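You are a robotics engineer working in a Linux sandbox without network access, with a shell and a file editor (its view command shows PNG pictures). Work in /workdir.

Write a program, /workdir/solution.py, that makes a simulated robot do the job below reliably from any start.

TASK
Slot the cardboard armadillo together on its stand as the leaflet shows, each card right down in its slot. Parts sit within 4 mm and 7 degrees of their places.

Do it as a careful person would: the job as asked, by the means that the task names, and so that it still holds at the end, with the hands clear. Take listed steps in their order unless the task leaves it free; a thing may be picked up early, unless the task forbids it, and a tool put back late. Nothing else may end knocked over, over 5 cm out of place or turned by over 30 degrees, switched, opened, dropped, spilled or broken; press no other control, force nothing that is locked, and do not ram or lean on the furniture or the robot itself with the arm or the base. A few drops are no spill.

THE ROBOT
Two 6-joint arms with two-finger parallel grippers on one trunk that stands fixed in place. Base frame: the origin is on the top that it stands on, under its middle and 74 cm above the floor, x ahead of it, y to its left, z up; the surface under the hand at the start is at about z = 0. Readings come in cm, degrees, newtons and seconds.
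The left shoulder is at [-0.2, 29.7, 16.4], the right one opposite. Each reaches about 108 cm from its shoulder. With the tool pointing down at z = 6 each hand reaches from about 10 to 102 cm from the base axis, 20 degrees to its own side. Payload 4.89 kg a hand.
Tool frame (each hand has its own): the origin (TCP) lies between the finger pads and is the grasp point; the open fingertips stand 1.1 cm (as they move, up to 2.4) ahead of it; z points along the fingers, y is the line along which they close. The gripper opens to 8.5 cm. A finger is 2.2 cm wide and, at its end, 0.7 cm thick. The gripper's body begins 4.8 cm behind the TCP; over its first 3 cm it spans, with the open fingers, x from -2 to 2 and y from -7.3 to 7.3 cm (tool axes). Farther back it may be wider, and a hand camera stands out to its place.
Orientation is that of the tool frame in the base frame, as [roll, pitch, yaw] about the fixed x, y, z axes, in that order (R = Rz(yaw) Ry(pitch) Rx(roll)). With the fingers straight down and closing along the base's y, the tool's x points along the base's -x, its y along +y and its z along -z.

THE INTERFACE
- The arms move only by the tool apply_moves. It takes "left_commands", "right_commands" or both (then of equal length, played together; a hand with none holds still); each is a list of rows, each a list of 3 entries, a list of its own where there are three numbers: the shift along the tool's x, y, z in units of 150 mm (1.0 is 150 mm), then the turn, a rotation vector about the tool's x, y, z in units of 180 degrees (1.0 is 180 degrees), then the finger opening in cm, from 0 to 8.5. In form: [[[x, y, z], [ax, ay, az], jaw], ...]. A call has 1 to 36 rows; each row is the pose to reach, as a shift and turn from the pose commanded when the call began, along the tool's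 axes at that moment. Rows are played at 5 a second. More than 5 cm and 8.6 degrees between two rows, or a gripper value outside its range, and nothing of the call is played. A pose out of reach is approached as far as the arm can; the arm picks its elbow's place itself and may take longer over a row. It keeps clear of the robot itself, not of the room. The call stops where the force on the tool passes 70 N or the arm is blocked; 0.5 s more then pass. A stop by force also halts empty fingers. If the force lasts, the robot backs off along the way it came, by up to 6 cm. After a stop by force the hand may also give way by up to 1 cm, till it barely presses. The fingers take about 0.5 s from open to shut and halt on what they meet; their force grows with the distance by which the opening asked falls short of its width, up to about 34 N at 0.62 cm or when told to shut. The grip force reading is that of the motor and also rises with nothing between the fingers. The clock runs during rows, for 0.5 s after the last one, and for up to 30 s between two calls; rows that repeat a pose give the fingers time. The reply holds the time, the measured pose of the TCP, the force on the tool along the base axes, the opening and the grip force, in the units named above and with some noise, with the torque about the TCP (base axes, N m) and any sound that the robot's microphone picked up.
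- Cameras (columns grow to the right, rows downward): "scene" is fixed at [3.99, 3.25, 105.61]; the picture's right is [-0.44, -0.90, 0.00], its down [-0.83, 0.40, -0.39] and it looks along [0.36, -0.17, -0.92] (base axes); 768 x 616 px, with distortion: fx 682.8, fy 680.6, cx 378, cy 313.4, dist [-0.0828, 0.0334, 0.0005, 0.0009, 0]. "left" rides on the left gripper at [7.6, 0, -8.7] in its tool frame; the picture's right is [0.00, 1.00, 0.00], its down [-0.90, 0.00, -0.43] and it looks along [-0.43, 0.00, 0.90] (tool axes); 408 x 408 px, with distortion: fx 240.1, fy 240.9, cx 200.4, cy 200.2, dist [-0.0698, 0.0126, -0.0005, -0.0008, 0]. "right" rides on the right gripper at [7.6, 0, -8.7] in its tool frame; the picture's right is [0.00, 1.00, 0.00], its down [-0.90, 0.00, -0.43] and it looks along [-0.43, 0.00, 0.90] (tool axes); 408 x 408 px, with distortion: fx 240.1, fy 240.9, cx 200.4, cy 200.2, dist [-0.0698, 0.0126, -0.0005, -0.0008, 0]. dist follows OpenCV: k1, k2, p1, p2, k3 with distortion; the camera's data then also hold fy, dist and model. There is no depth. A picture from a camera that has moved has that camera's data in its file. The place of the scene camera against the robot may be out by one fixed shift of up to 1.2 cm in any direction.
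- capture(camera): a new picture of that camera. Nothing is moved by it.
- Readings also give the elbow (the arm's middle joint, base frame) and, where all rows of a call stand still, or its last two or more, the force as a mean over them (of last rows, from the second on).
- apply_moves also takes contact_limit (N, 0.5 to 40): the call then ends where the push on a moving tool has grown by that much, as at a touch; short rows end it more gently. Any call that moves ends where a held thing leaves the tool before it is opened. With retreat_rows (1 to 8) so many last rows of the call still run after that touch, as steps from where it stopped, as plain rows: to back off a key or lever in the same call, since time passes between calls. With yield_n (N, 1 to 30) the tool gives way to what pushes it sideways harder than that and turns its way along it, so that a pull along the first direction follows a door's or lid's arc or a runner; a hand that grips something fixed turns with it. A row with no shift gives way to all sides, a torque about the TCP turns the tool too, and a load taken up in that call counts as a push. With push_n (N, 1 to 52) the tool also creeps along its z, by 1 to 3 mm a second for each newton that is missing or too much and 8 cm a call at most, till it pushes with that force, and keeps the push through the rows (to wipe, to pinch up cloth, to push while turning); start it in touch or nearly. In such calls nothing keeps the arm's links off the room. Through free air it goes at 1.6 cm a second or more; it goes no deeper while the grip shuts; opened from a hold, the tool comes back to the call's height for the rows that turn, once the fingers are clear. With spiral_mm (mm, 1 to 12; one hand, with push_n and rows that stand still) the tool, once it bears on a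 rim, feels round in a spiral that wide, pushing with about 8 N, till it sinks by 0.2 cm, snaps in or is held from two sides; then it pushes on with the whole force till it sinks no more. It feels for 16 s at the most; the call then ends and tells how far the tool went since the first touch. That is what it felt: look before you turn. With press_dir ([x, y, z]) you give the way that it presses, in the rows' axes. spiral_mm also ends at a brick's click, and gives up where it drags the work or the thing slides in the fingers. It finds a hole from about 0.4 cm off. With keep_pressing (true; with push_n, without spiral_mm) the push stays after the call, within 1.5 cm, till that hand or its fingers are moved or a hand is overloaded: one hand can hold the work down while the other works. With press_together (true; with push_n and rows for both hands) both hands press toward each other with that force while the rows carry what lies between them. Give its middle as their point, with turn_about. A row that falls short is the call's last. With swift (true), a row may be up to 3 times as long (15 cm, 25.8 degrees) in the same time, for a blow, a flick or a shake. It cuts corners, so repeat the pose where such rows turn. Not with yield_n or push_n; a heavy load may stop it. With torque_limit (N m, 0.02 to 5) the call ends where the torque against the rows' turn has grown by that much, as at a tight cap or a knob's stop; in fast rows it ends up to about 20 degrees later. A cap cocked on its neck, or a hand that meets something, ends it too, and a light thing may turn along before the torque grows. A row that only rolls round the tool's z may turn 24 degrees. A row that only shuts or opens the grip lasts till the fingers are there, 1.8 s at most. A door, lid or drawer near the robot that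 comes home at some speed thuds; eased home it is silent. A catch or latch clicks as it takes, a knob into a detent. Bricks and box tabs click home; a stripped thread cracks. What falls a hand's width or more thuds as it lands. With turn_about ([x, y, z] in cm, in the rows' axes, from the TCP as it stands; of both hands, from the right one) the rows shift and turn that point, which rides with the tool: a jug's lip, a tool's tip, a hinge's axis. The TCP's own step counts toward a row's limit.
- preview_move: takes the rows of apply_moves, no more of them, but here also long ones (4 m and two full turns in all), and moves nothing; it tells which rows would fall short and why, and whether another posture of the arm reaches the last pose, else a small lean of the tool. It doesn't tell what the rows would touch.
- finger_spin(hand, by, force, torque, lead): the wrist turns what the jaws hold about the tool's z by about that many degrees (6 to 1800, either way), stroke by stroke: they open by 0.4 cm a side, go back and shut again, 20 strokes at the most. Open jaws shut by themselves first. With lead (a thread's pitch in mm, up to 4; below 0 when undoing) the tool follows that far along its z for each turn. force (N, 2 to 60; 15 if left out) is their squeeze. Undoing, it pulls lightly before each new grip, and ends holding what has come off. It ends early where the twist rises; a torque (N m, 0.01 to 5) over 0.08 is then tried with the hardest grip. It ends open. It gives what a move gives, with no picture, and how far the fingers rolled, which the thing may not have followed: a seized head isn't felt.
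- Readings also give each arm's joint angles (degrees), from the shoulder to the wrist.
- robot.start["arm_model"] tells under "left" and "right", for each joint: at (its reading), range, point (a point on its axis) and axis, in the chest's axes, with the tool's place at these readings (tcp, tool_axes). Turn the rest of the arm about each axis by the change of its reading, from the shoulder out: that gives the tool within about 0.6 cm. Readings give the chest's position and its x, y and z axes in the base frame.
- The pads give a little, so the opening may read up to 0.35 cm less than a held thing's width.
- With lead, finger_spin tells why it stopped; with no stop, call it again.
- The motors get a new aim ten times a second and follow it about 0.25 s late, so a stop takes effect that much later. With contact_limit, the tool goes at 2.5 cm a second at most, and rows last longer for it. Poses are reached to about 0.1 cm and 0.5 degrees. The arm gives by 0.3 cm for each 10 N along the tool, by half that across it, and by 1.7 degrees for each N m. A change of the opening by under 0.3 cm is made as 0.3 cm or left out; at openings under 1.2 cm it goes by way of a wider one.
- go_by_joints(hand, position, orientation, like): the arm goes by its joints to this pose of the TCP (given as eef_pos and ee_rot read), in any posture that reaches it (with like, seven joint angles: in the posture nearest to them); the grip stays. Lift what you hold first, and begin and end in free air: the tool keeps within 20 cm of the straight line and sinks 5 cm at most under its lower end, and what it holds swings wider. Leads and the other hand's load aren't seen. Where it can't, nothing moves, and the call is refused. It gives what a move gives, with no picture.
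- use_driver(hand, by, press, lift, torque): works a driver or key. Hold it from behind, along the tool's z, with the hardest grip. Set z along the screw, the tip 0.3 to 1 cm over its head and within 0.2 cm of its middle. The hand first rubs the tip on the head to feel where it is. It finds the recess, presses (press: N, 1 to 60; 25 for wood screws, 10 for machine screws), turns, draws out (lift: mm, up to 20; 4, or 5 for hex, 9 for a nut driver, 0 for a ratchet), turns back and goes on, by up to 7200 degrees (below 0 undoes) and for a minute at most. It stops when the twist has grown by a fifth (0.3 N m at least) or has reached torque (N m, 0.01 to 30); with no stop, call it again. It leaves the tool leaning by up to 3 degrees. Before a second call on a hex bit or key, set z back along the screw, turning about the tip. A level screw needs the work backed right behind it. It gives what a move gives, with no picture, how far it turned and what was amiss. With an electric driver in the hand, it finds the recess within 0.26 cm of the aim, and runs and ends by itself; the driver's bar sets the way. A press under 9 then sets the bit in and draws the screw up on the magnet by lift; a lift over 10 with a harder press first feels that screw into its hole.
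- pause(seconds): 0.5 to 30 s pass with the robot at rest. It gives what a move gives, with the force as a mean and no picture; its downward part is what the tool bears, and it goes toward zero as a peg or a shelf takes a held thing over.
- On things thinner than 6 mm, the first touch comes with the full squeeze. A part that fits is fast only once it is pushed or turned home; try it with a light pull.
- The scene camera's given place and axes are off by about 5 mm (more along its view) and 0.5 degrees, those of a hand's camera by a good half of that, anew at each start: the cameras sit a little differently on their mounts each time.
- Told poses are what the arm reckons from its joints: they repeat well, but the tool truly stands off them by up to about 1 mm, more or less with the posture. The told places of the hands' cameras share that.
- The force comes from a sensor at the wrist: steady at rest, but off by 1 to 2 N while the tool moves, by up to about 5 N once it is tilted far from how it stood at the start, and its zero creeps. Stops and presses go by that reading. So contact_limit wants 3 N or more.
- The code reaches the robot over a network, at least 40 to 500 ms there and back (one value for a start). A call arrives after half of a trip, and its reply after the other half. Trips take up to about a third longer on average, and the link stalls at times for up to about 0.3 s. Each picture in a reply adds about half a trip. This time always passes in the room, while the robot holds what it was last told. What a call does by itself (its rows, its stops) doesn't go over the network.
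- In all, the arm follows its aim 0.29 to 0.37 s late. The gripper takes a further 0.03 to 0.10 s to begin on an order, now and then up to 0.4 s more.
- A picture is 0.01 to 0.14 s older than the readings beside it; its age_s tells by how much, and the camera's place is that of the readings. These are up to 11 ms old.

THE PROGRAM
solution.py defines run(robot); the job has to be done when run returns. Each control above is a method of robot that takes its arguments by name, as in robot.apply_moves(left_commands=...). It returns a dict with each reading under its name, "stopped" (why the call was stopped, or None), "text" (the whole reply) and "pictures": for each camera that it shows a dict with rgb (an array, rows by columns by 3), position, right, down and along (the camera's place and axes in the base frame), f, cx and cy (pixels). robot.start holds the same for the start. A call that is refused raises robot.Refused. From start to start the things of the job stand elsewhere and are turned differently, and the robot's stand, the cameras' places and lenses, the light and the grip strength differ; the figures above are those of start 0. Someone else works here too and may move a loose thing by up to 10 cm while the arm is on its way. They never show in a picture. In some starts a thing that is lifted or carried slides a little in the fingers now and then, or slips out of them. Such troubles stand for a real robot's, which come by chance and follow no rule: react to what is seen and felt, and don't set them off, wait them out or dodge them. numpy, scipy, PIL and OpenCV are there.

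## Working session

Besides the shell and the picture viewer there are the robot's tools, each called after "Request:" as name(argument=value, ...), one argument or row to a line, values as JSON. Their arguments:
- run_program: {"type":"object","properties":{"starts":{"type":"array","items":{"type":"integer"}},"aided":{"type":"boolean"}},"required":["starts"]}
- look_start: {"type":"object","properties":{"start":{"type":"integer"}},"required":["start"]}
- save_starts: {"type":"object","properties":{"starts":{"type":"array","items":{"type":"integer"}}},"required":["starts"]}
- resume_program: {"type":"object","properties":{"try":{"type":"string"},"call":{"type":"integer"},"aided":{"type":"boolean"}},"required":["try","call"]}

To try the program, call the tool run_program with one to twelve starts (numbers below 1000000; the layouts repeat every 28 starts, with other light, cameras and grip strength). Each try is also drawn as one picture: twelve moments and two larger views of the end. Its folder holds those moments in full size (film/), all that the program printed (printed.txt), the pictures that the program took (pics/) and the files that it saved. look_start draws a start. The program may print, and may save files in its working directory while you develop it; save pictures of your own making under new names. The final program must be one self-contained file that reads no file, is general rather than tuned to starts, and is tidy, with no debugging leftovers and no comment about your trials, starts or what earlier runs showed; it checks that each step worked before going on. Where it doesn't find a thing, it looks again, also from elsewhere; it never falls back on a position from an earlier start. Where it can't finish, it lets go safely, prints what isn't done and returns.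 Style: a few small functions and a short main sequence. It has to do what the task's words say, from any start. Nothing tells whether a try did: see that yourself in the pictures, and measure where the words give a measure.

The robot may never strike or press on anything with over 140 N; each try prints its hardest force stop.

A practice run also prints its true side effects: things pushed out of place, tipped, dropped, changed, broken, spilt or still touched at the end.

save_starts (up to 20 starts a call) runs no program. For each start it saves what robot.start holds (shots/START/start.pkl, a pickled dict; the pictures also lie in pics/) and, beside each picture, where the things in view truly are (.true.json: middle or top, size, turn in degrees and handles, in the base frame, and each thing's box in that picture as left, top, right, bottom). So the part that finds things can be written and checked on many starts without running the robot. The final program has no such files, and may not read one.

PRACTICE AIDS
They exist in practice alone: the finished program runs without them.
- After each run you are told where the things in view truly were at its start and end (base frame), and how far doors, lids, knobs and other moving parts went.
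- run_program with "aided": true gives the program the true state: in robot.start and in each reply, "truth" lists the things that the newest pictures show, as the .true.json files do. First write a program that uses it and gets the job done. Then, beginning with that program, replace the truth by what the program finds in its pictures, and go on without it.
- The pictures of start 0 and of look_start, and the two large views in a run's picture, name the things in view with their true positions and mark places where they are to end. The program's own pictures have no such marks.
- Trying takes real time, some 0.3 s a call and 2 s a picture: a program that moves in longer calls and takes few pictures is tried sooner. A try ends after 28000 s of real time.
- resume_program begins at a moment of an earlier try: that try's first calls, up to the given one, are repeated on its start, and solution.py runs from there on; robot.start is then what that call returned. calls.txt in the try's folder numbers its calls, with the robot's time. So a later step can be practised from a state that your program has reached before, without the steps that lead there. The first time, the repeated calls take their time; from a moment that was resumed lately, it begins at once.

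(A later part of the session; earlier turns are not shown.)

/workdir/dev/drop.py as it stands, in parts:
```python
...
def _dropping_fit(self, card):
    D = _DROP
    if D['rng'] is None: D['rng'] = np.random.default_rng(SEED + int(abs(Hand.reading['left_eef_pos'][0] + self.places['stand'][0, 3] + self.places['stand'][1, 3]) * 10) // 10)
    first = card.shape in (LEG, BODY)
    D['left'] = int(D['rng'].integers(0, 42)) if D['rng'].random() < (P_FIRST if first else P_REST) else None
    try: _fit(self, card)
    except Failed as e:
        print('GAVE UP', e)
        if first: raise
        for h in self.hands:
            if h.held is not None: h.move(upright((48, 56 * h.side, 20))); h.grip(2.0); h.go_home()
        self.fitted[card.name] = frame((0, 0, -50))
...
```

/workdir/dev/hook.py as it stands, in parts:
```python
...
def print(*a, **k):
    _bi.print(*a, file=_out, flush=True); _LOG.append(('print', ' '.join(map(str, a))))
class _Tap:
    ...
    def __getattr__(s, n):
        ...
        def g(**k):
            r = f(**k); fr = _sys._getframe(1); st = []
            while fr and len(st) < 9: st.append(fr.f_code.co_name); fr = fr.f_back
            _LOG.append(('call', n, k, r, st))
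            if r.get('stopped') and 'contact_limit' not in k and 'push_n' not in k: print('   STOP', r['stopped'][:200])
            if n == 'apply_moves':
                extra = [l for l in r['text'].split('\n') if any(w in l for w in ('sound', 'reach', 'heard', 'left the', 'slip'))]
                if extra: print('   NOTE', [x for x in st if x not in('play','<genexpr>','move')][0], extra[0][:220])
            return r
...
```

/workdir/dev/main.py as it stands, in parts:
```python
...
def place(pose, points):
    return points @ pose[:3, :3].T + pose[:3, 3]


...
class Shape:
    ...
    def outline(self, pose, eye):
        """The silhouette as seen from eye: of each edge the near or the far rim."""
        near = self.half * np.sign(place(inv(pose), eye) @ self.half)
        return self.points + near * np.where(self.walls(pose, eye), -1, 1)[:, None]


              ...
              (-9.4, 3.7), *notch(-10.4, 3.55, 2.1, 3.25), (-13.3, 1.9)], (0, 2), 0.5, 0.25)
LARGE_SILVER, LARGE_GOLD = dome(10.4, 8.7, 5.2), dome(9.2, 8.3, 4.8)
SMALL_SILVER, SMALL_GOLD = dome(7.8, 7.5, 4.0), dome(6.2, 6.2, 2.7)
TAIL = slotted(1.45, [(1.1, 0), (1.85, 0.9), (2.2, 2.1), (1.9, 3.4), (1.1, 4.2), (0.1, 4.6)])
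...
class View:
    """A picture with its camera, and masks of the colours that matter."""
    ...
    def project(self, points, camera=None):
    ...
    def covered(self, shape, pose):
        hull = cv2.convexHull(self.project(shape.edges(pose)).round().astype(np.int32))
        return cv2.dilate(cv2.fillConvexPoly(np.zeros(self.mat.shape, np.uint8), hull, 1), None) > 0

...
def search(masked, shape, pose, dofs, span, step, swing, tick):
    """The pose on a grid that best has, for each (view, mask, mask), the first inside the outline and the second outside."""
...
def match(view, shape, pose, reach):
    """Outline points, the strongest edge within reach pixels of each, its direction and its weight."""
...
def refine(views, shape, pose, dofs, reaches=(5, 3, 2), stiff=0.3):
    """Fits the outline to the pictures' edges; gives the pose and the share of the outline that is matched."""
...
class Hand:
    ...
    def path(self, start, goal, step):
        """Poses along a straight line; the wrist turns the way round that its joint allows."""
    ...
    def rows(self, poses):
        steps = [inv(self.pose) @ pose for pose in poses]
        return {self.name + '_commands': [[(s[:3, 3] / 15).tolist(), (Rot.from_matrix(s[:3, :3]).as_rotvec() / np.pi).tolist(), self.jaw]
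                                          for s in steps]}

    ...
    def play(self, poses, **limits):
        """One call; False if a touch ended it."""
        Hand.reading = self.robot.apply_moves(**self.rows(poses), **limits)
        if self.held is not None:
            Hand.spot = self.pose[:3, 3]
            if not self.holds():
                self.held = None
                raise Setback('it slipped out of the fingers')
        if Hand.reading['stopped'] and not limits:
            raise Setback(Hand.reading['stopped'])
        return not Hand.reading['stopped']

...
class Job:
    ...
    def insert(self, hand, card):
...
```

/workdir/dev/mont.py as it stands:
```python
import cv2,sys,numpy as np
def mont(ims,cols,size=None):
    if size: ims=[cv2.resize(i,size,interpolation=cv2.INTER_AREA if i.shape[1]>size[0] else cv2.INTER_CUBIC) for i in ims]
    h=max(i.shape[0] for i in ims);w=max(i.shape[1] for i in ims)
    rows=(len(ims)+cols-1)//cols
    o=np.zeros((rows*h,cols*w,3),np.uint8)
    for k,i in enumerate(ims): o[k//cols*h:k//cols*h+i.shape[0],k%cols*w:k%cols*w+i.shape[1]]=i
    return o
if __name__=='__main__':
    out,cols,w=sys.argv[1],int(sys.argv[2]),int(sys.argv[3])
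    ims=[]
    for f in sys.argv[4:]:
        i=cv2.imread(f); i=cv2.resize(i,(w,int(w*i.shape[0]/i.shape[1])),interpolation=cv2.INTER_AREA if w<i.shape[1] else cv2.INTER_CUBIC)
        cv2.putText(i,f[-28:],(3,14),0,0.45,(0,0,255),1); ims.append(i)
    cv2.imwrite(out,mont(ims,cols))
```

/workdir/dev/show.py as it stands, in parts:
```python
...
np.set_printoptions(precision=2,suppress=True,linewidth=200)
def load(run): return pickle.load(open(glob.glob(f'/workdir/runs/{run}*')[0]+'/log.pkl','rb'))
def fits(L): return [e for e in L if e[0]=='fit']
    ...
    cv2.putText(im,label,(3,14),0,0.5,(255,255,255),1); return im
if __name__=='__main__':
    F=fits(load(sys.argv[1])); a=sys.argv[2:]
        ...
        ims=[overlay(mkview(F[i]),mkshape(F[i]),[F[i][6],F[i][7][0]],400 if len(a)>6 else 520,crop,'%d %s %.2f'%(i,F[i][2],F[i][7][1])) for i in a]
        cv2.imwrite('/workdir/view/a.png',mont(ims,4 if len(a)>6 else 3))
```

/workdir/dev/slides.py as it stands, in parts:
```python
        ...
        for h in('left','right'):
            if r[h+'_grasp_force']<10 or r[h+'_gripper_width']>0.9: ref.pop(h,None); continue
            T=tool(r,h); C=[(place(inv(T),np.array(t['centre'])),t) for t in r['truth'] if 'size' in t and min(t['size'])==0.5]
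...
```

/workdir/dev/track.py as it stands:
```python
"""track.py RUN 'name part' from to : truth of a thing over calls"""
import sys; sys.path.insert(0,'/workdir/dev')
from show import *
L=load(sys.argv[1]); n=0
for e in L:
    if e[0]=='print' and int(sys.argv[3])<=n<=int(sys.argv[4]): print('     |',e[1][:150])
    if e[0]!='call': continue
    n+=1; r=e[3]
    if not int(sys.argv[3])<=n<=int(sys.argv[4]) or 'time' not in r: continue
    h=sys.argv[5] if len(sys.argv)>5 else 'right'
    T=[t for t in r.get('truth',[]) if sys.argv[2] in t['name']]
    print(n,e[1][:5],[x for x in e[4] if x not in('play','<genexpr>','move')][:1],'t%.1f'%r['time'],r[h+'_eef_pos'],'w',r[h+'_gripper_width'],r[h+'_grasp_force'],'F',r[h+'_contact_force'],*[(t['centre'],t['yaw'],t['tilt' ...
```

```bash
cd /workdir; cat > dev/drep.py <<'E'
"""report of drops in a batch"""
import sys; sys.path.insert(0,'/workdir/dev')
from show import *
import re
for d in sorted(glob.glob(f'/workdir/runs/{sys.argv[1]}*'),key=lambda d:int(d.split('start')[1])):
    if len(sys.argv)>2 and d.split('start')[1] not in sys.argv[2:]: continue
    print('==',d[14:],end='')
    n=0; prev=None
    for e in pickle.load(open(d+'/log.pkl','rb')):
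        if e[0]=='call':
            n+=1
            m=re.search(r'[^.\n]*leant on[^\n]*',e[3].get('text',''))
            if m: print(' <lean@%d %s>'%(n,m[0][-22:]),end='')
        if e[0]!='print': continue
        l=e[1]
        m=re.match(r'(.*) (left|right) lean (-?\d+)',l)
        if m: print('\n',''.join(w[0] for w in m[1].split()).upper()+m[2][0],'@%d'%n,end='')
        elif l.startswith('DROP'): print(' D:'+l.split()[1][:4],end='')
        elif l.startswith('  fallen'):
            v=[float(x) for x in re.findall(r'-?\d+\.?\d*',l)]; print(' F%.2f(%.0f,%.0f,%.1f t%d)'%tuple(v[:5]),end='')
        elif l.startswith(('  plans','  touch')): print(' '+l.split()[0][0]+l.split()[1],end='')
        elif l.startswith('  pinched'): print(' P%s/%s'%tuple(l.split()[1:3]),end='')
        elif l.startswith('  held'):
            v=[float(x) for x in re.findall(r'-?\d+\.\d*',l)]
            if v[0]<0.65 or abs(v[1])>0.5 or abs(v[2])>0.5 or abs(v[3])>4: print(' H%s'%','.join(map(str,v)),end='')
        elif l.startswith('  press'): print(' ok' if abs(float(l.split()[1]))<0.3 else ' proud'+l.split()[1],end='')
        elif l.startswith('  seat'):
            z=float(re.search(r'\[(.*?)\]',l)[1].split()[2])
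            if abs(z)>0.3: print(' B%.1f'%z,end='')
        elif l.startswith('  spiral'): print(' S',end='')
        elif l.startswith(('  locate','  body','cal','   STOP')) or 'slipped' in l or 'left the tool' in l: pass
        elif l.startswith('   NOTE'): print(' <'+l.split()[1]+' '+('reach' if 'reach' in l else l[-30:])+'>',end='')
        else: print(' <'+(l.split(': ',1)[-1] if len(l)<200 else l)[-(60 if len(l)<200 else 200):]+'>',end='')
    print()
E
python3 dev/drep.py 021 | cut -c1-330
```

```text
== 021_start4
 FLCl @46 <_dropping_play OTE _dropping_play heard: thud> F0.96(42,20,1.0 t3) p271 t-0.19 P5.8/5.8 ok
 SLCl @96 ok
 BCl @120 ok
 LSBr @145 ok
 FLGBr @169 ok
 SLGBr @194 D:find F1.00(42,-4,0.4 t2) F1.00(42,-4,0.3 t1) p36 t0.99 <the fingers could not get round its edges> F1.00(42,-4,0.3 t1) p36 t0.94 <the fingers could not get round its edges> F1.00(42,-4,0.3 t0) p36 t1.07 <the fingers could not get round its edges> F1.00(42,-4,0.3 t0) p36 t1.10 <the fingers could not get round its ed
 FSSBl @280 <_dropping_play OTE _dropping_play heard: thud> D:find F0.89(33,21,2.3 t22) p79 t1.72 <the fingers could not get round its edges> F0.93(33,21,2.3 t21) p81 t1.54 <the fingers could not get round its edges> F0.96(33,21,2.2 t22) p53 t0.20 <it was not between the fingers> F0.95(33,20,2.3 t22) p54 t0.15 <it was not betwee
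 SSSBr @376 <_dropping_play OTE _dropping_play heard: thud> D:insp F0.98(29,-32,0.9 t2) p55 t-0.05 P7.82/7.88 <_dropping_play reach> F1.00(29,-32,0.9 t0) p55 t-0.20 P7.82/7.88 ok
 FSGBl @453 D:take F0.85(39,-27,3.1 t51) <E UP the first small gold band lies where it cannot be taken>
 SSGBr @474 H0.89,0.58,-0.14,-3.7 ok
 TRl @503 <_dropping_play OTE _dropping_play heard: thud> D:find F0.57(22,14,1.2 t88) F0.65(22,14,1.0 t83) <it was not between the fingers> F0.58(22,14,0.4 t84) <GAVE UP the tail ring lies where it cannot be taken>
 ECr @549 D:insp F0.80(35,8,1.9 t38) F0.82(35,8,1.8 t39) p0 <GAVE UP the ear card lies where it cannot be taken>
== 021_start5
 FLCl @46 ok
 SLCl @70 ok
 BCl @94 ok
 LSBr @118 D:take F0.79(33,-27,4.0 t90) ok
 FLGBr @158 <_dropping_play OTE _dropping_play heard: thud> D:insp F1.00(41,-11,0.3 t2) F0.99(41,-11,0.3 t2) p9 t0.46 <the fingers could not get round its edges> F1.00(41,-11,0.3 t2) p9 t0.46 <the fingers could not get round its edges> F0.99(41,-11,0.3 t1) p9 t0.45 <the fingers could not get round its edges> F1.00(41,-11,0.3 t2)
 SLGBr @233 ok
 FSSBl @258 D:take F0.81(34,-18,3.6 t90) ok
 SSSBr @304 D:take H0.92,0.09,-2.98,0.2 ok
 FSGBl @335 <_dropping_play ropping_play heard: thud, thud> D:inse F1.00(31,-6,0.4 t1) F1.00(31,-6,0.4 t1) p114 t-0.12 P6.95/7.06 ok
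 SSGBr @404 D:take F0.86(47,-24,3.0 t90) ok
 TRl @449 B0.9 B0.9 ok
 ECr @483 <_dropping_play OTE _dropping_play heard: thud> D:insp F0.82(25,-2,0.4 t4) F0.92(25,-2,0.3 t0) p30 t-0.18 P3.83/3.96 ok
== 021_start8
 FLCl @46 ok
 SLCl @70 ok
 BCl @94 ok
 LSBr @118 ok
 FLGBr @142 ok
 SLGBr @166 <_dropping_play OTE _dropping_play heard: thud> D:find F0.50(36,-8,2.8 t10) p0 < UP the second large gold band lies where it cannot be taken>
 FSSBl @192 <_dropping_play OTE _dropping_play heard: thud> D:insp F0.98(35,20,2.0 t16) p215 t0.13 P7.74/7.79 <the other hand missed the body card> <the other hand missed the body card> <the other hand missed the body card> <the other hand missed the body card> <the other hand missed the body card> <GAVE UP the first small silve
 SSSBr @293 <_dropping_play OTE _dropping_play heard: thud> D:insp F0.93(40,-26,3.3 t57) <P the second small silver band lies where it cannot be taken>
 FSGBl @314 D:take F0.94(50,-19,0.4 t3) F0.89(50,-19,0.4 t3) p1 t0.06 F0.91(49,-19,0.4 t3) p5 t0.04 <it was not between the fingers>
== 021_start12
 FLCl @46 ok
 SLCl @70 ok
 BCl @94 ok
 LSBr @118 <_dropping_play OTE _dropping_play heard: thud> D:inse F0.48(30,-3,4.4 t73) <GAVE UP the large silver band lies where it cannot be taken>
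 FLGBr @145 <_dropping_play OTE _dropping_play heard: thud> D:find F0.99(38,-13,0.3 t0) p39 t-0.05 P4.99/4.99 <it does not go into its slot> <it does not go into its slot> <it does not go into its slot> <it does not go into its slot> <it does not go into its slot> <GAVE UP the first large gold band could not be fitted> <_droppin
 SLGBr @241 D:inse F0.98(33,-15,0.6 t3) F1.00(33,-15,0.7 t4) p27 t-0.25 P7.83/7.89 <it does not go into its slot> <it does not go into its slot> <it does not go into its slot> <it does not go into its slot> <it does not go into its slot> <GAVE UP the second large gold band could not be fitted>
 FSSBl @345 <_dropping_play ropping_play heard: thud, thud> D:insp F0.99(35,9,1.5 t24) F0.98(35,9,1.5 t24) p242 t-0.13 P7.74/7.8 <the other hand missed the body card> <the other hand missed the body card> <the other hand missed the body card> <the other hand missed the body card> <the other hand missed the body card> <GAVE UP th
 SSSBr @452 <the other hand missed the body card> <_dropping_play OTE _dropping_play heard: thud> <st if x in ('take', 'inspect', 'find', 'insert')][0], self.pose[:3, 3].round(1))
                  ~~~~~~~~~~~~~~~~~~~~~~~~~~~~~~~~~~~~~~~~~~~~~~~~~~~~~~~~~~~~~^^^
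IndexError: list index out of range
>
== 021_start16
 FLCl @46 ok
 SLCl @70 ok
 BCl @94 ok
 LSBr @119 <_dropping_play OTE _dropping_play heard: thud> D:find F0.99(36,-7,1.8 t16) F0.99(36,-7,1.8 t16) p38 t0.18 <it was not between the fingers> F0.99(36,-6,1.8 t17) p38 t0.09 P7.82/7.84 ok
 FLGBr @198 <_dropping_play OTE _dropping_play heard: thud> D:insp F0.42(48,-24,1.9 t28) F0.39(48,-24,1.7 t24) F0.39(46,-39,2.6 t90) F0.48(45,-36,4.1 t80) F0.42(48,-24,1.7 t23) F0.38(37,-37,0.9 t87) <e first large gold band has fallen and is nowhere to be seen>
 SLGBr @250 <_dropping_play OTE _dropping_play heard: thud> D:find F0.43(27,-5,4.1 t51) F0.43(27,-5,4.2 t58) F0.41(26,-4,3.0 t31) F0.42(45,-38,2.1 t30) F0.51(48,-24,2.0 t26) F0.42(45,-38,2.5 t23) < second large gold band has fallen and is nowhere to be seen>
 FSSBl @308 D:insp F0.41(27,-6,4.8 t61) F0.45(21,-28,4.8 t88) F0.44(28,-5,4.0 t57) F0.47(23,-28,2.5 t89) F0.37(46,-38,3.5 t71) F0.37(20,-28,4.9 t86) <first small silver band has fallen and is nowhere to be seen>
 SSSBr @361 <_dropping_play OTE _dropping_play heard: thud> D:find F0.95(35,-6,2.1 t28) p304 t-0.01 P7.74/7.8 ok
 FSGBl @423 <_dropping_play OTE _dropping_play heard: thud> D:inse F0.93(33,-11,0.8 t12) F0.97(33,-11,0.9 t12) p274 t-0.02 P6.16/6.19 ok
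 SSGBr @492 <_dropping_play OTE _dropping_play heard: thud> D:find F1.00(29,-15,0.4 t2) F1.00(29,-15,0.4 t1) p290 t-0.08 P6.15/6.19 ok
 TRr @562 <_dropping_play OTE _dropping_play heard: thud> D:find F0.35(30,-6,2.4 t21) F0.37(30,-5,1.9 t28) F0.57(22,15,5.2 t89) F0.47(21,14,3.8 t82) F0.46(22,15,5.1 t90) F0.55(23,14,1.3 t83) <GAVE UP the tail ring has fallen and is nowhere to be seen>
 ECl @617 ok
== 021_start22
 FLCl @52 ok
 SLCl @76 ok
 BCl @100 ok
 LSBr @124 D:take H0.96,0.54,-3.06,-2.7 B6.0 B6.0 B6.0 B6.0 B6.0 B6.0 B6.0 <it does not go into its slot> H0.96,0.54,-0.74,-4.4 F0.38(37,-22,1.1 t8) F0.39(37,-22,0.9 t8) F0.36(29,-10,3.8 t28) F0.54(35,-18,1.9 t13) F0.47(35,-18,1.8 t8) F0.37(38,-17,2.6 t31) <P the large silver band has fallen and is nowhere to be seen>
 FLGBr @202 <_dropping_play OTE _dropping_play heard: thud> D:find F0.28(30,-12,1.6 t14) F0.34(38,-20,4.2 t52) F0.44(32,4,1.6 t13) F0.38(37,-3,2.7 t53) F0.31(39,-20,4.6 t56) F0.39(30,-11,2.6 t58) <e first large gold band has fallen and is nowhere to be seen>
 SLGBr @265 H0.95,0.74,-2.94,0.1 <the body card is not where it was> <_dropping_play OTE _dropping_play heard: thud> <st if x in ('take', 'inspect', 'find', 'insert')][0], self.pose[:3, 3].round(1))
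                  ~~~~~~~~~~~~~~~~~~~~~~~~~~~~~~~~~~~~~~~~~~~~~~~~~~~~~~~~~~~~~^^^
IndexError: list index out of range
>
```

```bash
cd /workdir; cat > dev/fall.py <<'E'
"""fall.py RUN list | RUN idx... : pictures of fallen cards with the fit"""
import sys; sys.path.insert(0,'/workdir/dev')
from show import *
import main as M
def cases(run): return [e for e in pickle.load(open(glob.glob(f'/workdir/runs/{run}')[0]+'/log.pkl','rb')) if e[0]=='fallen']
def views_of(e):
    vs=[]
    for pic,pose in e[2]:
        v=View(pic,np.eye(4)); v.pose=pose; vs.append(v)
    return vs
def tile(v,sh,pose,at,label,size=330,w=200):
    im=np.ascontiguousarray(v.pic['rgb'][...,::-1]); c=v.project(np.array(at,float)); k=size/w
    A=np.array([[k,0,size/2-k*c[0]],[0,k,size/2-k*c[1]]]); im=cv2.warpAffine(im,A,(size,size),flags=cv2.INTER_CUBIC)
    if pose is not None:
        for p in (v.project(place(pose,sh.outline(pose,v.pose[:3,3])))@A[:,:2].T+A[:,2])[::2]: cv2.circle(im,(int(p[0]*8),int(p[1]*8)),6,(0,0,255),-1,cv2.LINE_AA,3)
    cv2.putText(im,label,(3,14),0,0.5,(255,255,255),1); return im
if __name__=='__main__':
    ims=[]
    for a in sys.argv[1:]:
        run,idx=a.split(':'); C=cases(run)
        if idx=='list': print(run,' '.join('%d:%s'%(i,e[1][:1]+e[1].split('_')[-1][0]) for i,e in enumerate(C))); continue
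        for i in idx.split(','):
            e=C[int(i)]; sh=getattr(M,e[1]); vs=views_of(e)
            at=place(e[6],sh.middle) if e[6] is not None else (*e[3][:2],1)
            ims+=[tile(v,sh,e[6],at,a.split('start')[1]+' '+e[1]) for v in vs[:2]]
    if ims: cv2.imwrite('/workdir/view/a.png',mont(ims,4))
E
python3 dev/fall.py 021_start4:list 021_start5:list 021_start8:list 021_start12:list 021_start16:list; python3 dev/track.py 021_start4 'zzz' 218 228 left | cut -c1-150;  python3 dev/track.py 021_start5 'zzz' 180 188 left | cut -c1-150
```

```text
021_start4 0:LL 1:LG 2:LG 3:LG 4:LG 5:LG 6:LG 7:SS 8:SS 9:SS 10:SS 11:SS 12:SS 13:SS 14:SG 15:TT 16:TT 17:TT 18:EE 19:EE
021_start5 0:LS 1:LG 2:LG 3:LG 4:LG 5:LG 6:LG 7:SS 8:SG 9:SG 10:SG 11:EE 12:EE
021_start8 0:LG 1:SS 2:SS 3:SG 4:SG 5:SG
021_start12 0:LS 1:LG 2:LG 3:LG 4:SS 5:SS
021_start16 0:LS 1:LS 2:LS 3:LG 4:LG 5:LG 6:LG 7:LG 8:LG 9:LG 10:LG 11:LG 12:LG 13:LG 14:LG 15:SS 16:SS 17:SS 18:SS 19:SS 20:SS 21:SS 22:SG 23:SG 24:SG 25:SG 26:TT 27:TT 28:TT 29:TT 30:TT 31:TT
219 apply ['_dropping_play'] t519.0 [41.7, -4.38, 23.02] w 8.53 0.1 F [0.0, 0.2, 0.4] 
     |   fallen share 1.00 [41.71 -4.46  0.34] tilt 1
     |   plans 36 [22]
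223 apply ['_dropping_play'] t533.1 [42.08, -7.31, 9.42] w 8.53 0.1 F [-0.3, 0.1, 0.6] 
224 apply ['_dropping_play'] t537.1 [42.01, -7.26, 2.45] w 8.53 0.0 F [0.0, -0.2, 0.5] 
225 apply ['_dropping_play'] t538.7 [41.99, -7.25, 2.17] w 8.53 0.0 F [-0.7, -0.1, 1.0] STOP
     |   touch 0.99 [-0.7, -0.1, 1.0]
     | second large gold band: the fingers could not get round its edges
226 apply ['_dropping_play'] t544.1 [39.68, 52.0, 33.97] w 8.53 0.0 F [-0.1, 0.1, -0.2] 
227 apply ['_dropping_play'] t548.6 [41.55, -4.38, 22.94] w 8.53 0.2 F [0.1, 0.1, 0.5] 
     |   fallen share 0.99 [ 40.53 -10.77   0.34] tilt 2
     |   plans 9 [28]
182 apply ['_dropping_play'] t412.3 [38.91, -13.29, 9.43] w 8.53 0.0 F [1.0, 0.1, 0.5] 
183 apply ['_dropping_play'] t416.4 [39.09, -13.12, 2.38] w 8.53 0.0 F [1.1, 0.1, 0.2] 
184 apply ['_dropping_play'] t418.4 [39.12, -13.15, 1.6] w 8.53 0.1 F [-0.1, 0.3, 0.8] STOP
     |   touch 0.46 [-0.1, 0.3, 0.8]
     | first large gold band: the fingers could not get round its edges
185 apply ['_dropping_play'] t424.0 [39.92, 51.9, 34.13] w 8.53 0.1 F [0.8, -0.3, -0.7] 
186 apply ['_dropping_play'] t428.5 [40.4, -10.72, 22.63] w 8.53 0.1 F [0.8, 0.1, -0.1] 
188 apply ['_dropping_play'] t432.4 [40.55, -10.73, 23.06] w 8.53 0.1 F [0.9, 0.2, -0.7] 
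```

```bash
cd /workdir; cat > dev/jump.py <<'E'
"""jump.py RUN from to : things whose truth changes between calls"""
import sys; sys.path.insert(0,'/workdir/dev')
from show import *
L=pickle.load(open(f'/workdir/runs/{sys.argv[1]}/log.pkl','rb')); n=0; last=[]
for e in L:
    on=int(sys.argv[2])<=n<=int(sys.argv[3])
    if e[0]=='print' and on and not e[1].startswith(('  locate','   NOTE')): print('     |',e[1][:110])
    if e[0]!='call': continue
    n+=1; r=e[3]
    if 'truth' not in r or e[1]!='apply_moves': continue
    ch=[t for t in r['truth'] if 'tilt' in t and t['name'] in [u['name'] for u in last] and not any(u['name']==t['name'] and norm(np.subtract(u['centre'],t['centre']))<0.25 for u in last)]
    last=r['truth']
    h=[k for k in e[2] if 'commands' in k][0].split('_')[0]
    if on: print(n,[x for x in e[4] if x not in('play','<genexpr>','move','_dropping_play')][0],h[0],np.round(r[h+'_eef_pos'],1),r[h+'_gripper_width'],*[(t['name'][:10],*t['centre'],t['tilt']) for t in ch][:4],'STOP' if r.get('stopped') else '')
E
python3 dev/jump.py 021_start8 172 192 | cut -c1-210; echo; python3 dev/jump.py 021_start12 127 146 | cut -c1-210;  echo; python3 dev/jump.py 021_start22 136 160 | cut -c1-210
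```

```text
173 inspect l [ 32.3 -16.5  31.4] 8.53 
175 inspect l [40.1 52.  34. ] 8.53 
     |   held share 0.90 [0.06 0.12] -0.2
176 find r [ 39.5 -13.4  26.3] 1.6 ('leg card', 35.6, -10.6, 4.7, 7) ('leg card', 43.0, -13.2, 4.7, 7) ('large gold', 41.5, -13.4, 9.6, 9) ('large silv', 39.0, -12.5, 9.6, 10) 
177 find r [ 39.5 -13.4  26.4] 0.0 
     | DROP find [ 39.5 -13.4  26.4]
178 find r [ 39.5 -13.4  26.4] 0.0 
     | second large gold band: it slipped out of the fingers
179 grip r [ 39.5 -13.3  26.4] 1.99 
180 go_home r [ 40.  -52.1  34. ] 1.99 
181 seek l [ 39.6 -13.4  23.1] 8.53 
183 seek l [ 39.6 -13.3  23. ] 8.53 
185 seek l [ 39.5 -13.4  23. ] 8.53 
     |   fallen share 0.50 [35.63 -7.89  2.77] tilt 10
     |   plans 0 []
187 go_home l [39.9 52.  33.9] 8.53 
     | GAVE UP the second large gold band lies where it cannot be taken
188 find l [ 40.6 -33.6  24.1] 1.99 
190 pick l [ 35.9 -18.5  22. ] 1.99 
191 make_way r [ 56. -38.  42.] 1.99 
     | first small silver band left lean 0
193 take l [ 32.7 -26.6  14.3] 1.99 

     |   held share 0.91 [-0.03 -0.03] 0.1
128 find r [31.1 -6.4 26. ] 0.52 ('large silv', 29.9, -4.8, 23.5, 0) 
130 insert r [30.5 -5.6 24. ] 1.59 ('large silv', 30.2, -5.1, 15.1, 2) 
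131 insert r [30.5 -5.6 24. ] 0.0 
     | DROP insert [30.5 -5.6 24. ]
132 insert r [30.5 -5.6 23.9] 0.0 
     | large silver band: it slipped out of the fingers
133 grip r [30.5 -5.6 24. ] 2.0 
134 go_home r [ 40. -52.  34.] 2.0 
135 seek l [30.5 -5.6 22.9] 8.53 
137 seek l [30.5 -5.6 23. ] 8.53 
139 seek l [30.5 -5.6 23. ] 8.53 
     |   fallen share 0.48 [30.47 -3.13  4.39] tilt 73
141 go_home l [40.1 52.  34.2] 8.53 
     | GAVE UP the large silver band lies where it cannot be taken
142 find r [ 38.4 -29.6  24. ] 2.0 
144 pick r [ 36.  -22.4  22. ] 2.0 
     | first large gold band right lean 0
146 take r [ 44.4 -32.   14.7] 2.0 
147 take r [ 44.4 -32.1   7.7] 2.0 

138 insert r [36.2 -0.6 24.8] 0.51 ('large silv', 34.6, -0.6, 18.6, 8) 
     |   body share 0.76 [-0.    0.08] 0.36
140 lower r [36.2 -0.6 22.2] 0.51 ('large silv', 34.7, -0.6, 16.0, 7) 
141 push_down r [36.3 -0.6 20.8] 0.51 ('large silv', 34.6, -0.6, 14.6, 6) STOP
     |   seat [0.04 0.04 6.03] True
142 lower r [36.3 -0.6 21.3] 0.51 ('leg card', 34.2, 3.3, 4.8, 1) ('large silv', 34.6, -0.6, 15.0, 6) ('long body ', 34.2, -0.5, 8.7, 3) 
143 push_down r [36.3 -0.5 20.8] 0.51 ('leg card', 34.2, 3.4, 4.4, 1) ('large silv', 34.6, -0.5, 14.6, 5) ('long body ', 34.1, -0.4, 8.3, 4) STOP
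     |   seat [0.06 0.12 5.99] True
144 lower r [36.2 -0.8 21.2] 0.51 ('large silv', 34.5, -0.8, 15.0, 5) ('long body ', 34.0, -0.6, 8.7, 5) 
145 push_down r [36.2 -0.7 20.8] 0.51 ('large silv', 34.5, -0.7, 14.6, 5) ('long body ', 34.1, -0.6, 8.3, 5) STOP
     |   seat [ 0.02 -0.03  6.01] True
146 lower r [36.3 -0.7 21.2] 0.51 ('leg card', 34.2, 3.3, 4.7, 2) ('leg card', 34.4, -4.5, 4.7, 2) ('large silv', 34.6, -0.7, 15.0, 5) ('long body ', 34.1, -0.6, 8.6, 4) 
147 push_down r [36.4 -0.7 20.8] 0.51 ('leg card', 34.2, 3.3, 4.4, 2) ('leg card', 34.4, -4.5, 4.4, 2) ('large silv', 34.6, -0.7, 14.6, 4) ('long body ', 34.1, -0.6, 8.3, 4) STOP
     |   seat [ 0.14 -0.08  6.  ] True
148 lower r [36.1 -0.7 21.2] 0.51 ('leg card', 34.0, 3.3, 4.6, 4) ('leg card', 34.2, -4.5, 4.6, 4) ('large silv', 34.3, -0.7, 15.0, 4) ('long body ', 33.8, -0.6, 8.7, 5) 
149 push_down r [36.2 -0.6 20.8] 0.51 ('large silv', 34.5, -0.6, 14.6, 5) ('long body ', 34.0, -0.5, 8.3, 5) STOP
     |   seat [0.03 0.07 6.  ] True
150 lower r [36.1 -0.4 21.2] 0.51 ('large silv', 34.3, -0.5, 15.0, 4) ('long body ', 33.8, -0.5, 8.7, 5) 
151 push_down r [36.2 -0.4 20.8] 0.51 ('large silv', 34.4, -0.4, 14.6, 4) ('long body ', 34.0, -0.4, 8.3, 5) STOP
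     |   seat [-0.02  0.19  6.01] True
152 lower r [36.1 -0.9 21.2] 0.51 ('large silv', 34.3, -1.0, 15.0, 4) ('long body ', 33.9, -0.8, 8.7, 6) 
153 push_down r [36.2 -0.9 20.8] 0.51 ('large silv', 34.4, -0.9, 14.7, 4) ('long body ', 34.0, -0.7, 8.4, 5) STOP
     |   seat [-0.07 -0.26  6.02] True
     | large silver band: it does not go into its slot
154 go_home r [ 39.8 -52.   33.9] 0.51 ('leg card', 34.2, 3.4, 4.4, 0) ('large silv', 38.2, -52.0, 27.6, 7) ('long body ', 38.1, -51.8, 21.3, 7) 
155 inspect r [ 38.1 -21.   26.9] 0.51 ('large silv', 35.2, -19.4, 21.4, 28) ('long body ', 33.4, -17.0, 15.8, 30) 
156 inspect l [ 31.9 -15.3  29. ] 8.47 
158 inspect l [39.9 52.  33.9] 8.47 
     |   held share 0.96 [ 0.54 -0.74] -4.4
159 find r [ 37.7 -12.   26.5] 0.0 ('large silv', 33.0, -15.6, 11.3, 26) ('small silv', 32.3, -17.4, 4.4, 4) ('long body ', 34.1, -13.9, 5.4, 27) STOP
     |    STOP stopped in row 4 (right hand): the held thing left the tool; the commanded pose is now the measured on
     | large silver band: it slipped out of the fingers
160 grip r [ 37.7 -12.   26.5] 1.99 
161 go_home r [ 40.  -52.   34.1] 1.99 
```

```bash
cd /workdir; python3 dev/fall.py 021_start4:9,14,15,19 021_start8:0,2 021_start12:0 021_start16:3
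```

```text
(no output)
```

View /workdir/view/a.png

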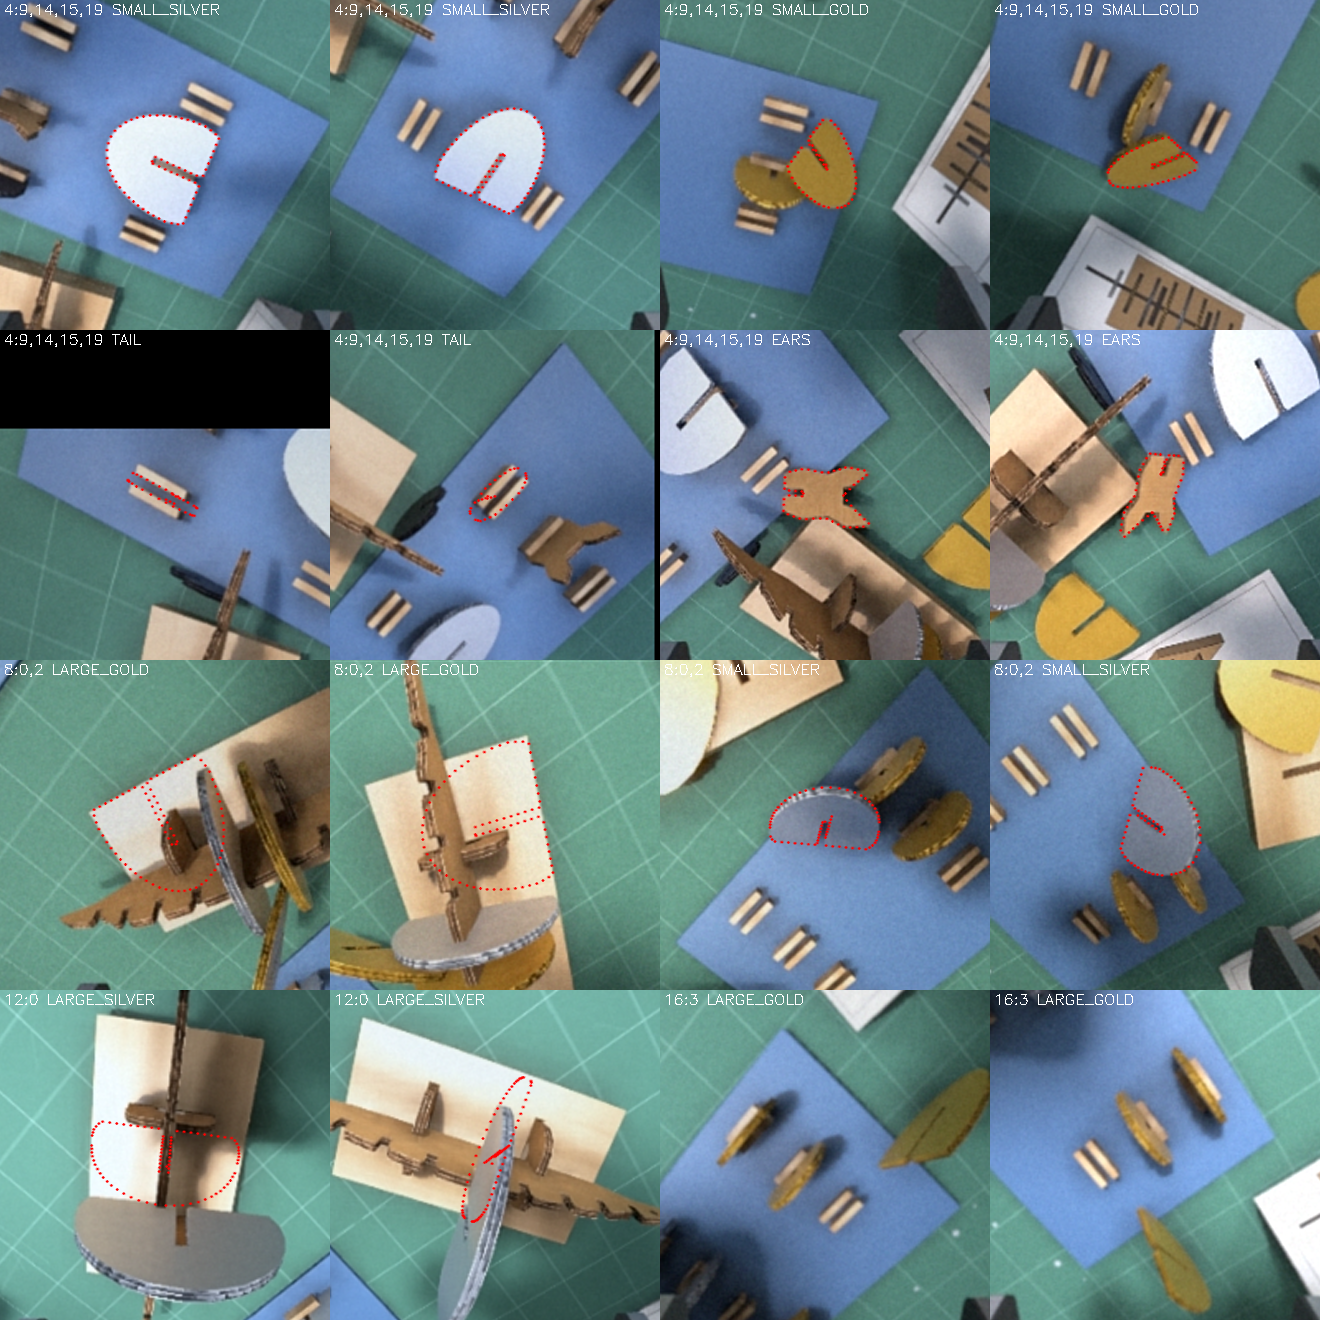

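```bash
cd /workdir; cat > /tmp/col.py <<'E'
import sys; sys.path.insert(0,'/workdir/dev')
from fall import *
cls={'LARGE_SILVER':'silver','SMALL_SILVER':'silver','LARGE_GOLD':'gold','SMALL_GOLD':'gold','TAIL':'black','EARS':'brown','LEG':'brown','BODY':'brown','STAND':'wood','HOLDER':'holder'}
D={}; rng=np.random.default_rng(0)
def face(v,sh,pose):
    near=sh.half*np.sign(place(inv(pose),v.pose[:3,3])@sh.half)
    px=v.project(place(pose,sh.points[~sh.rims]+near))
    return cv2.erode(cv2.fillPoly(np.zeros((408,408),np.uint8),[px.round().astype(np.int32)],1),None,iterations=2)>0
for run in ['021_start4','021_start5','021_start16','021_start12']:
    for e in cases(run)[:(4 if '12' in run else 40)][::2]:
        if '12' in run and e is not None: pass
        for v in views_of(e):
            th=[(n,getattr(M,n),p) for n,p in e[4] if p[2,3]>-5]
            cov=[v.covered(s,p) for n,s,p in th]; tot=np.sum(cov,0)
            for (n,s,p),c in zip(th,cov):
                m=face(v,s,p)&((tot==1) if n in('STAND','HOLDER') else (tot-np.sum([c for (n2,_,_),c in zip(th,cov) if n2 in('STAND','HOLDER')],0)==1))
                if '12' in run and n!='STAND': continue
                if m.sum()>10:
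                    X=np.c_[v.tint[m],np.log(v.rgb[m].mean(1)/np.median(v.rgb[v.mat>0]))]; D.setdefault(cls[n],[]).append(X[rng.integers(0,len(X),40)])
            if e[6] is not None and e[1]!='TAIL' and refine([v],getattr(M,e[1]),e[6],(0,),(2,))[1]>0.8:
                m=face(v,getattr(M,e[1]),e[6])
                if m.sum()>10:
                    X=np.c_[v.tint[m],np.log(v.rgb[m].mean(1)/np.median(v.rgb[v.mat>0]))]; D.setdefault(cls[e[1]],[]).append(X[rng.integers(0,len(X),150)])
col=dict(silver=(160,160,160),gold=(0,200,255),black=(0,0,0),brown=(0,0,200),wood=(0,200,0),holder=(255,100,0))
im=np.full((600,1200,3),255,np.uint8)
for k,L in D.items():
    X=np.vstack(L); print(k,len(X),np.percentile(X,[5,50,95],axis=0).T.round(2).tolist())
    for x in X[rng.integers(0,len(X),2500)]:
        cv2.circle(im,(int(100+x[0]*450),int(200-x[1]*300)),1,col[k],-1); cv2.circle(im,(int(700+x[0]*450),int(200-x[2]*170)),1,col[k],-1)
for t in np.arange(0,1.01,0.2):
    for o in(100,700): cv2.putText(im,'%.1f'%t,(int(o+t*450)-10,595),0,0.4,(0,0,0))
for t in np.arange(-2,1.1,0.25): cv2.putText(im,'%.2f'%t,(2,int(200-t*300)),0,0.4,(0,0,0)); cv2.putText(im,'%.2f'%t,(602,int(200-t*170)),0,0.4,(0,0,0))
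cv2.imwrite('/workdir/view/a.png',im)
E
python3 /tmp/col.py
```

```text
wood 3840 [[0.38, 0.54, 0.6], [-0.66, -0.11, 0.07], [-0.85, 0.39, 0.72]]
holder 20880 [[0.34, 0.51, 0.6], [-0.19, -0.06, 0.16], [-1.18, 0.08, 0.71]]
brown 9080 [[0.31, 0.65, 0.76], [-0.4, -0.28, 0.12], [-1.43, -0.5, 0.45]]
silver 9070 [[0.17, 0.36, 0.54], [-0.1, 0.12, 0.28], [-1.1, -0.03, 0.88]]
gold 11860 [[0.35, 0.55, 0.68], [-0.74, -0.49, 0.07], [-0.83, -0.03, 0.62]]
black 1240 [[0.19, 0.38, 0.55], [-0.1, 0.11, 0.19], [-1.57, -1.18, 0.12]]
```

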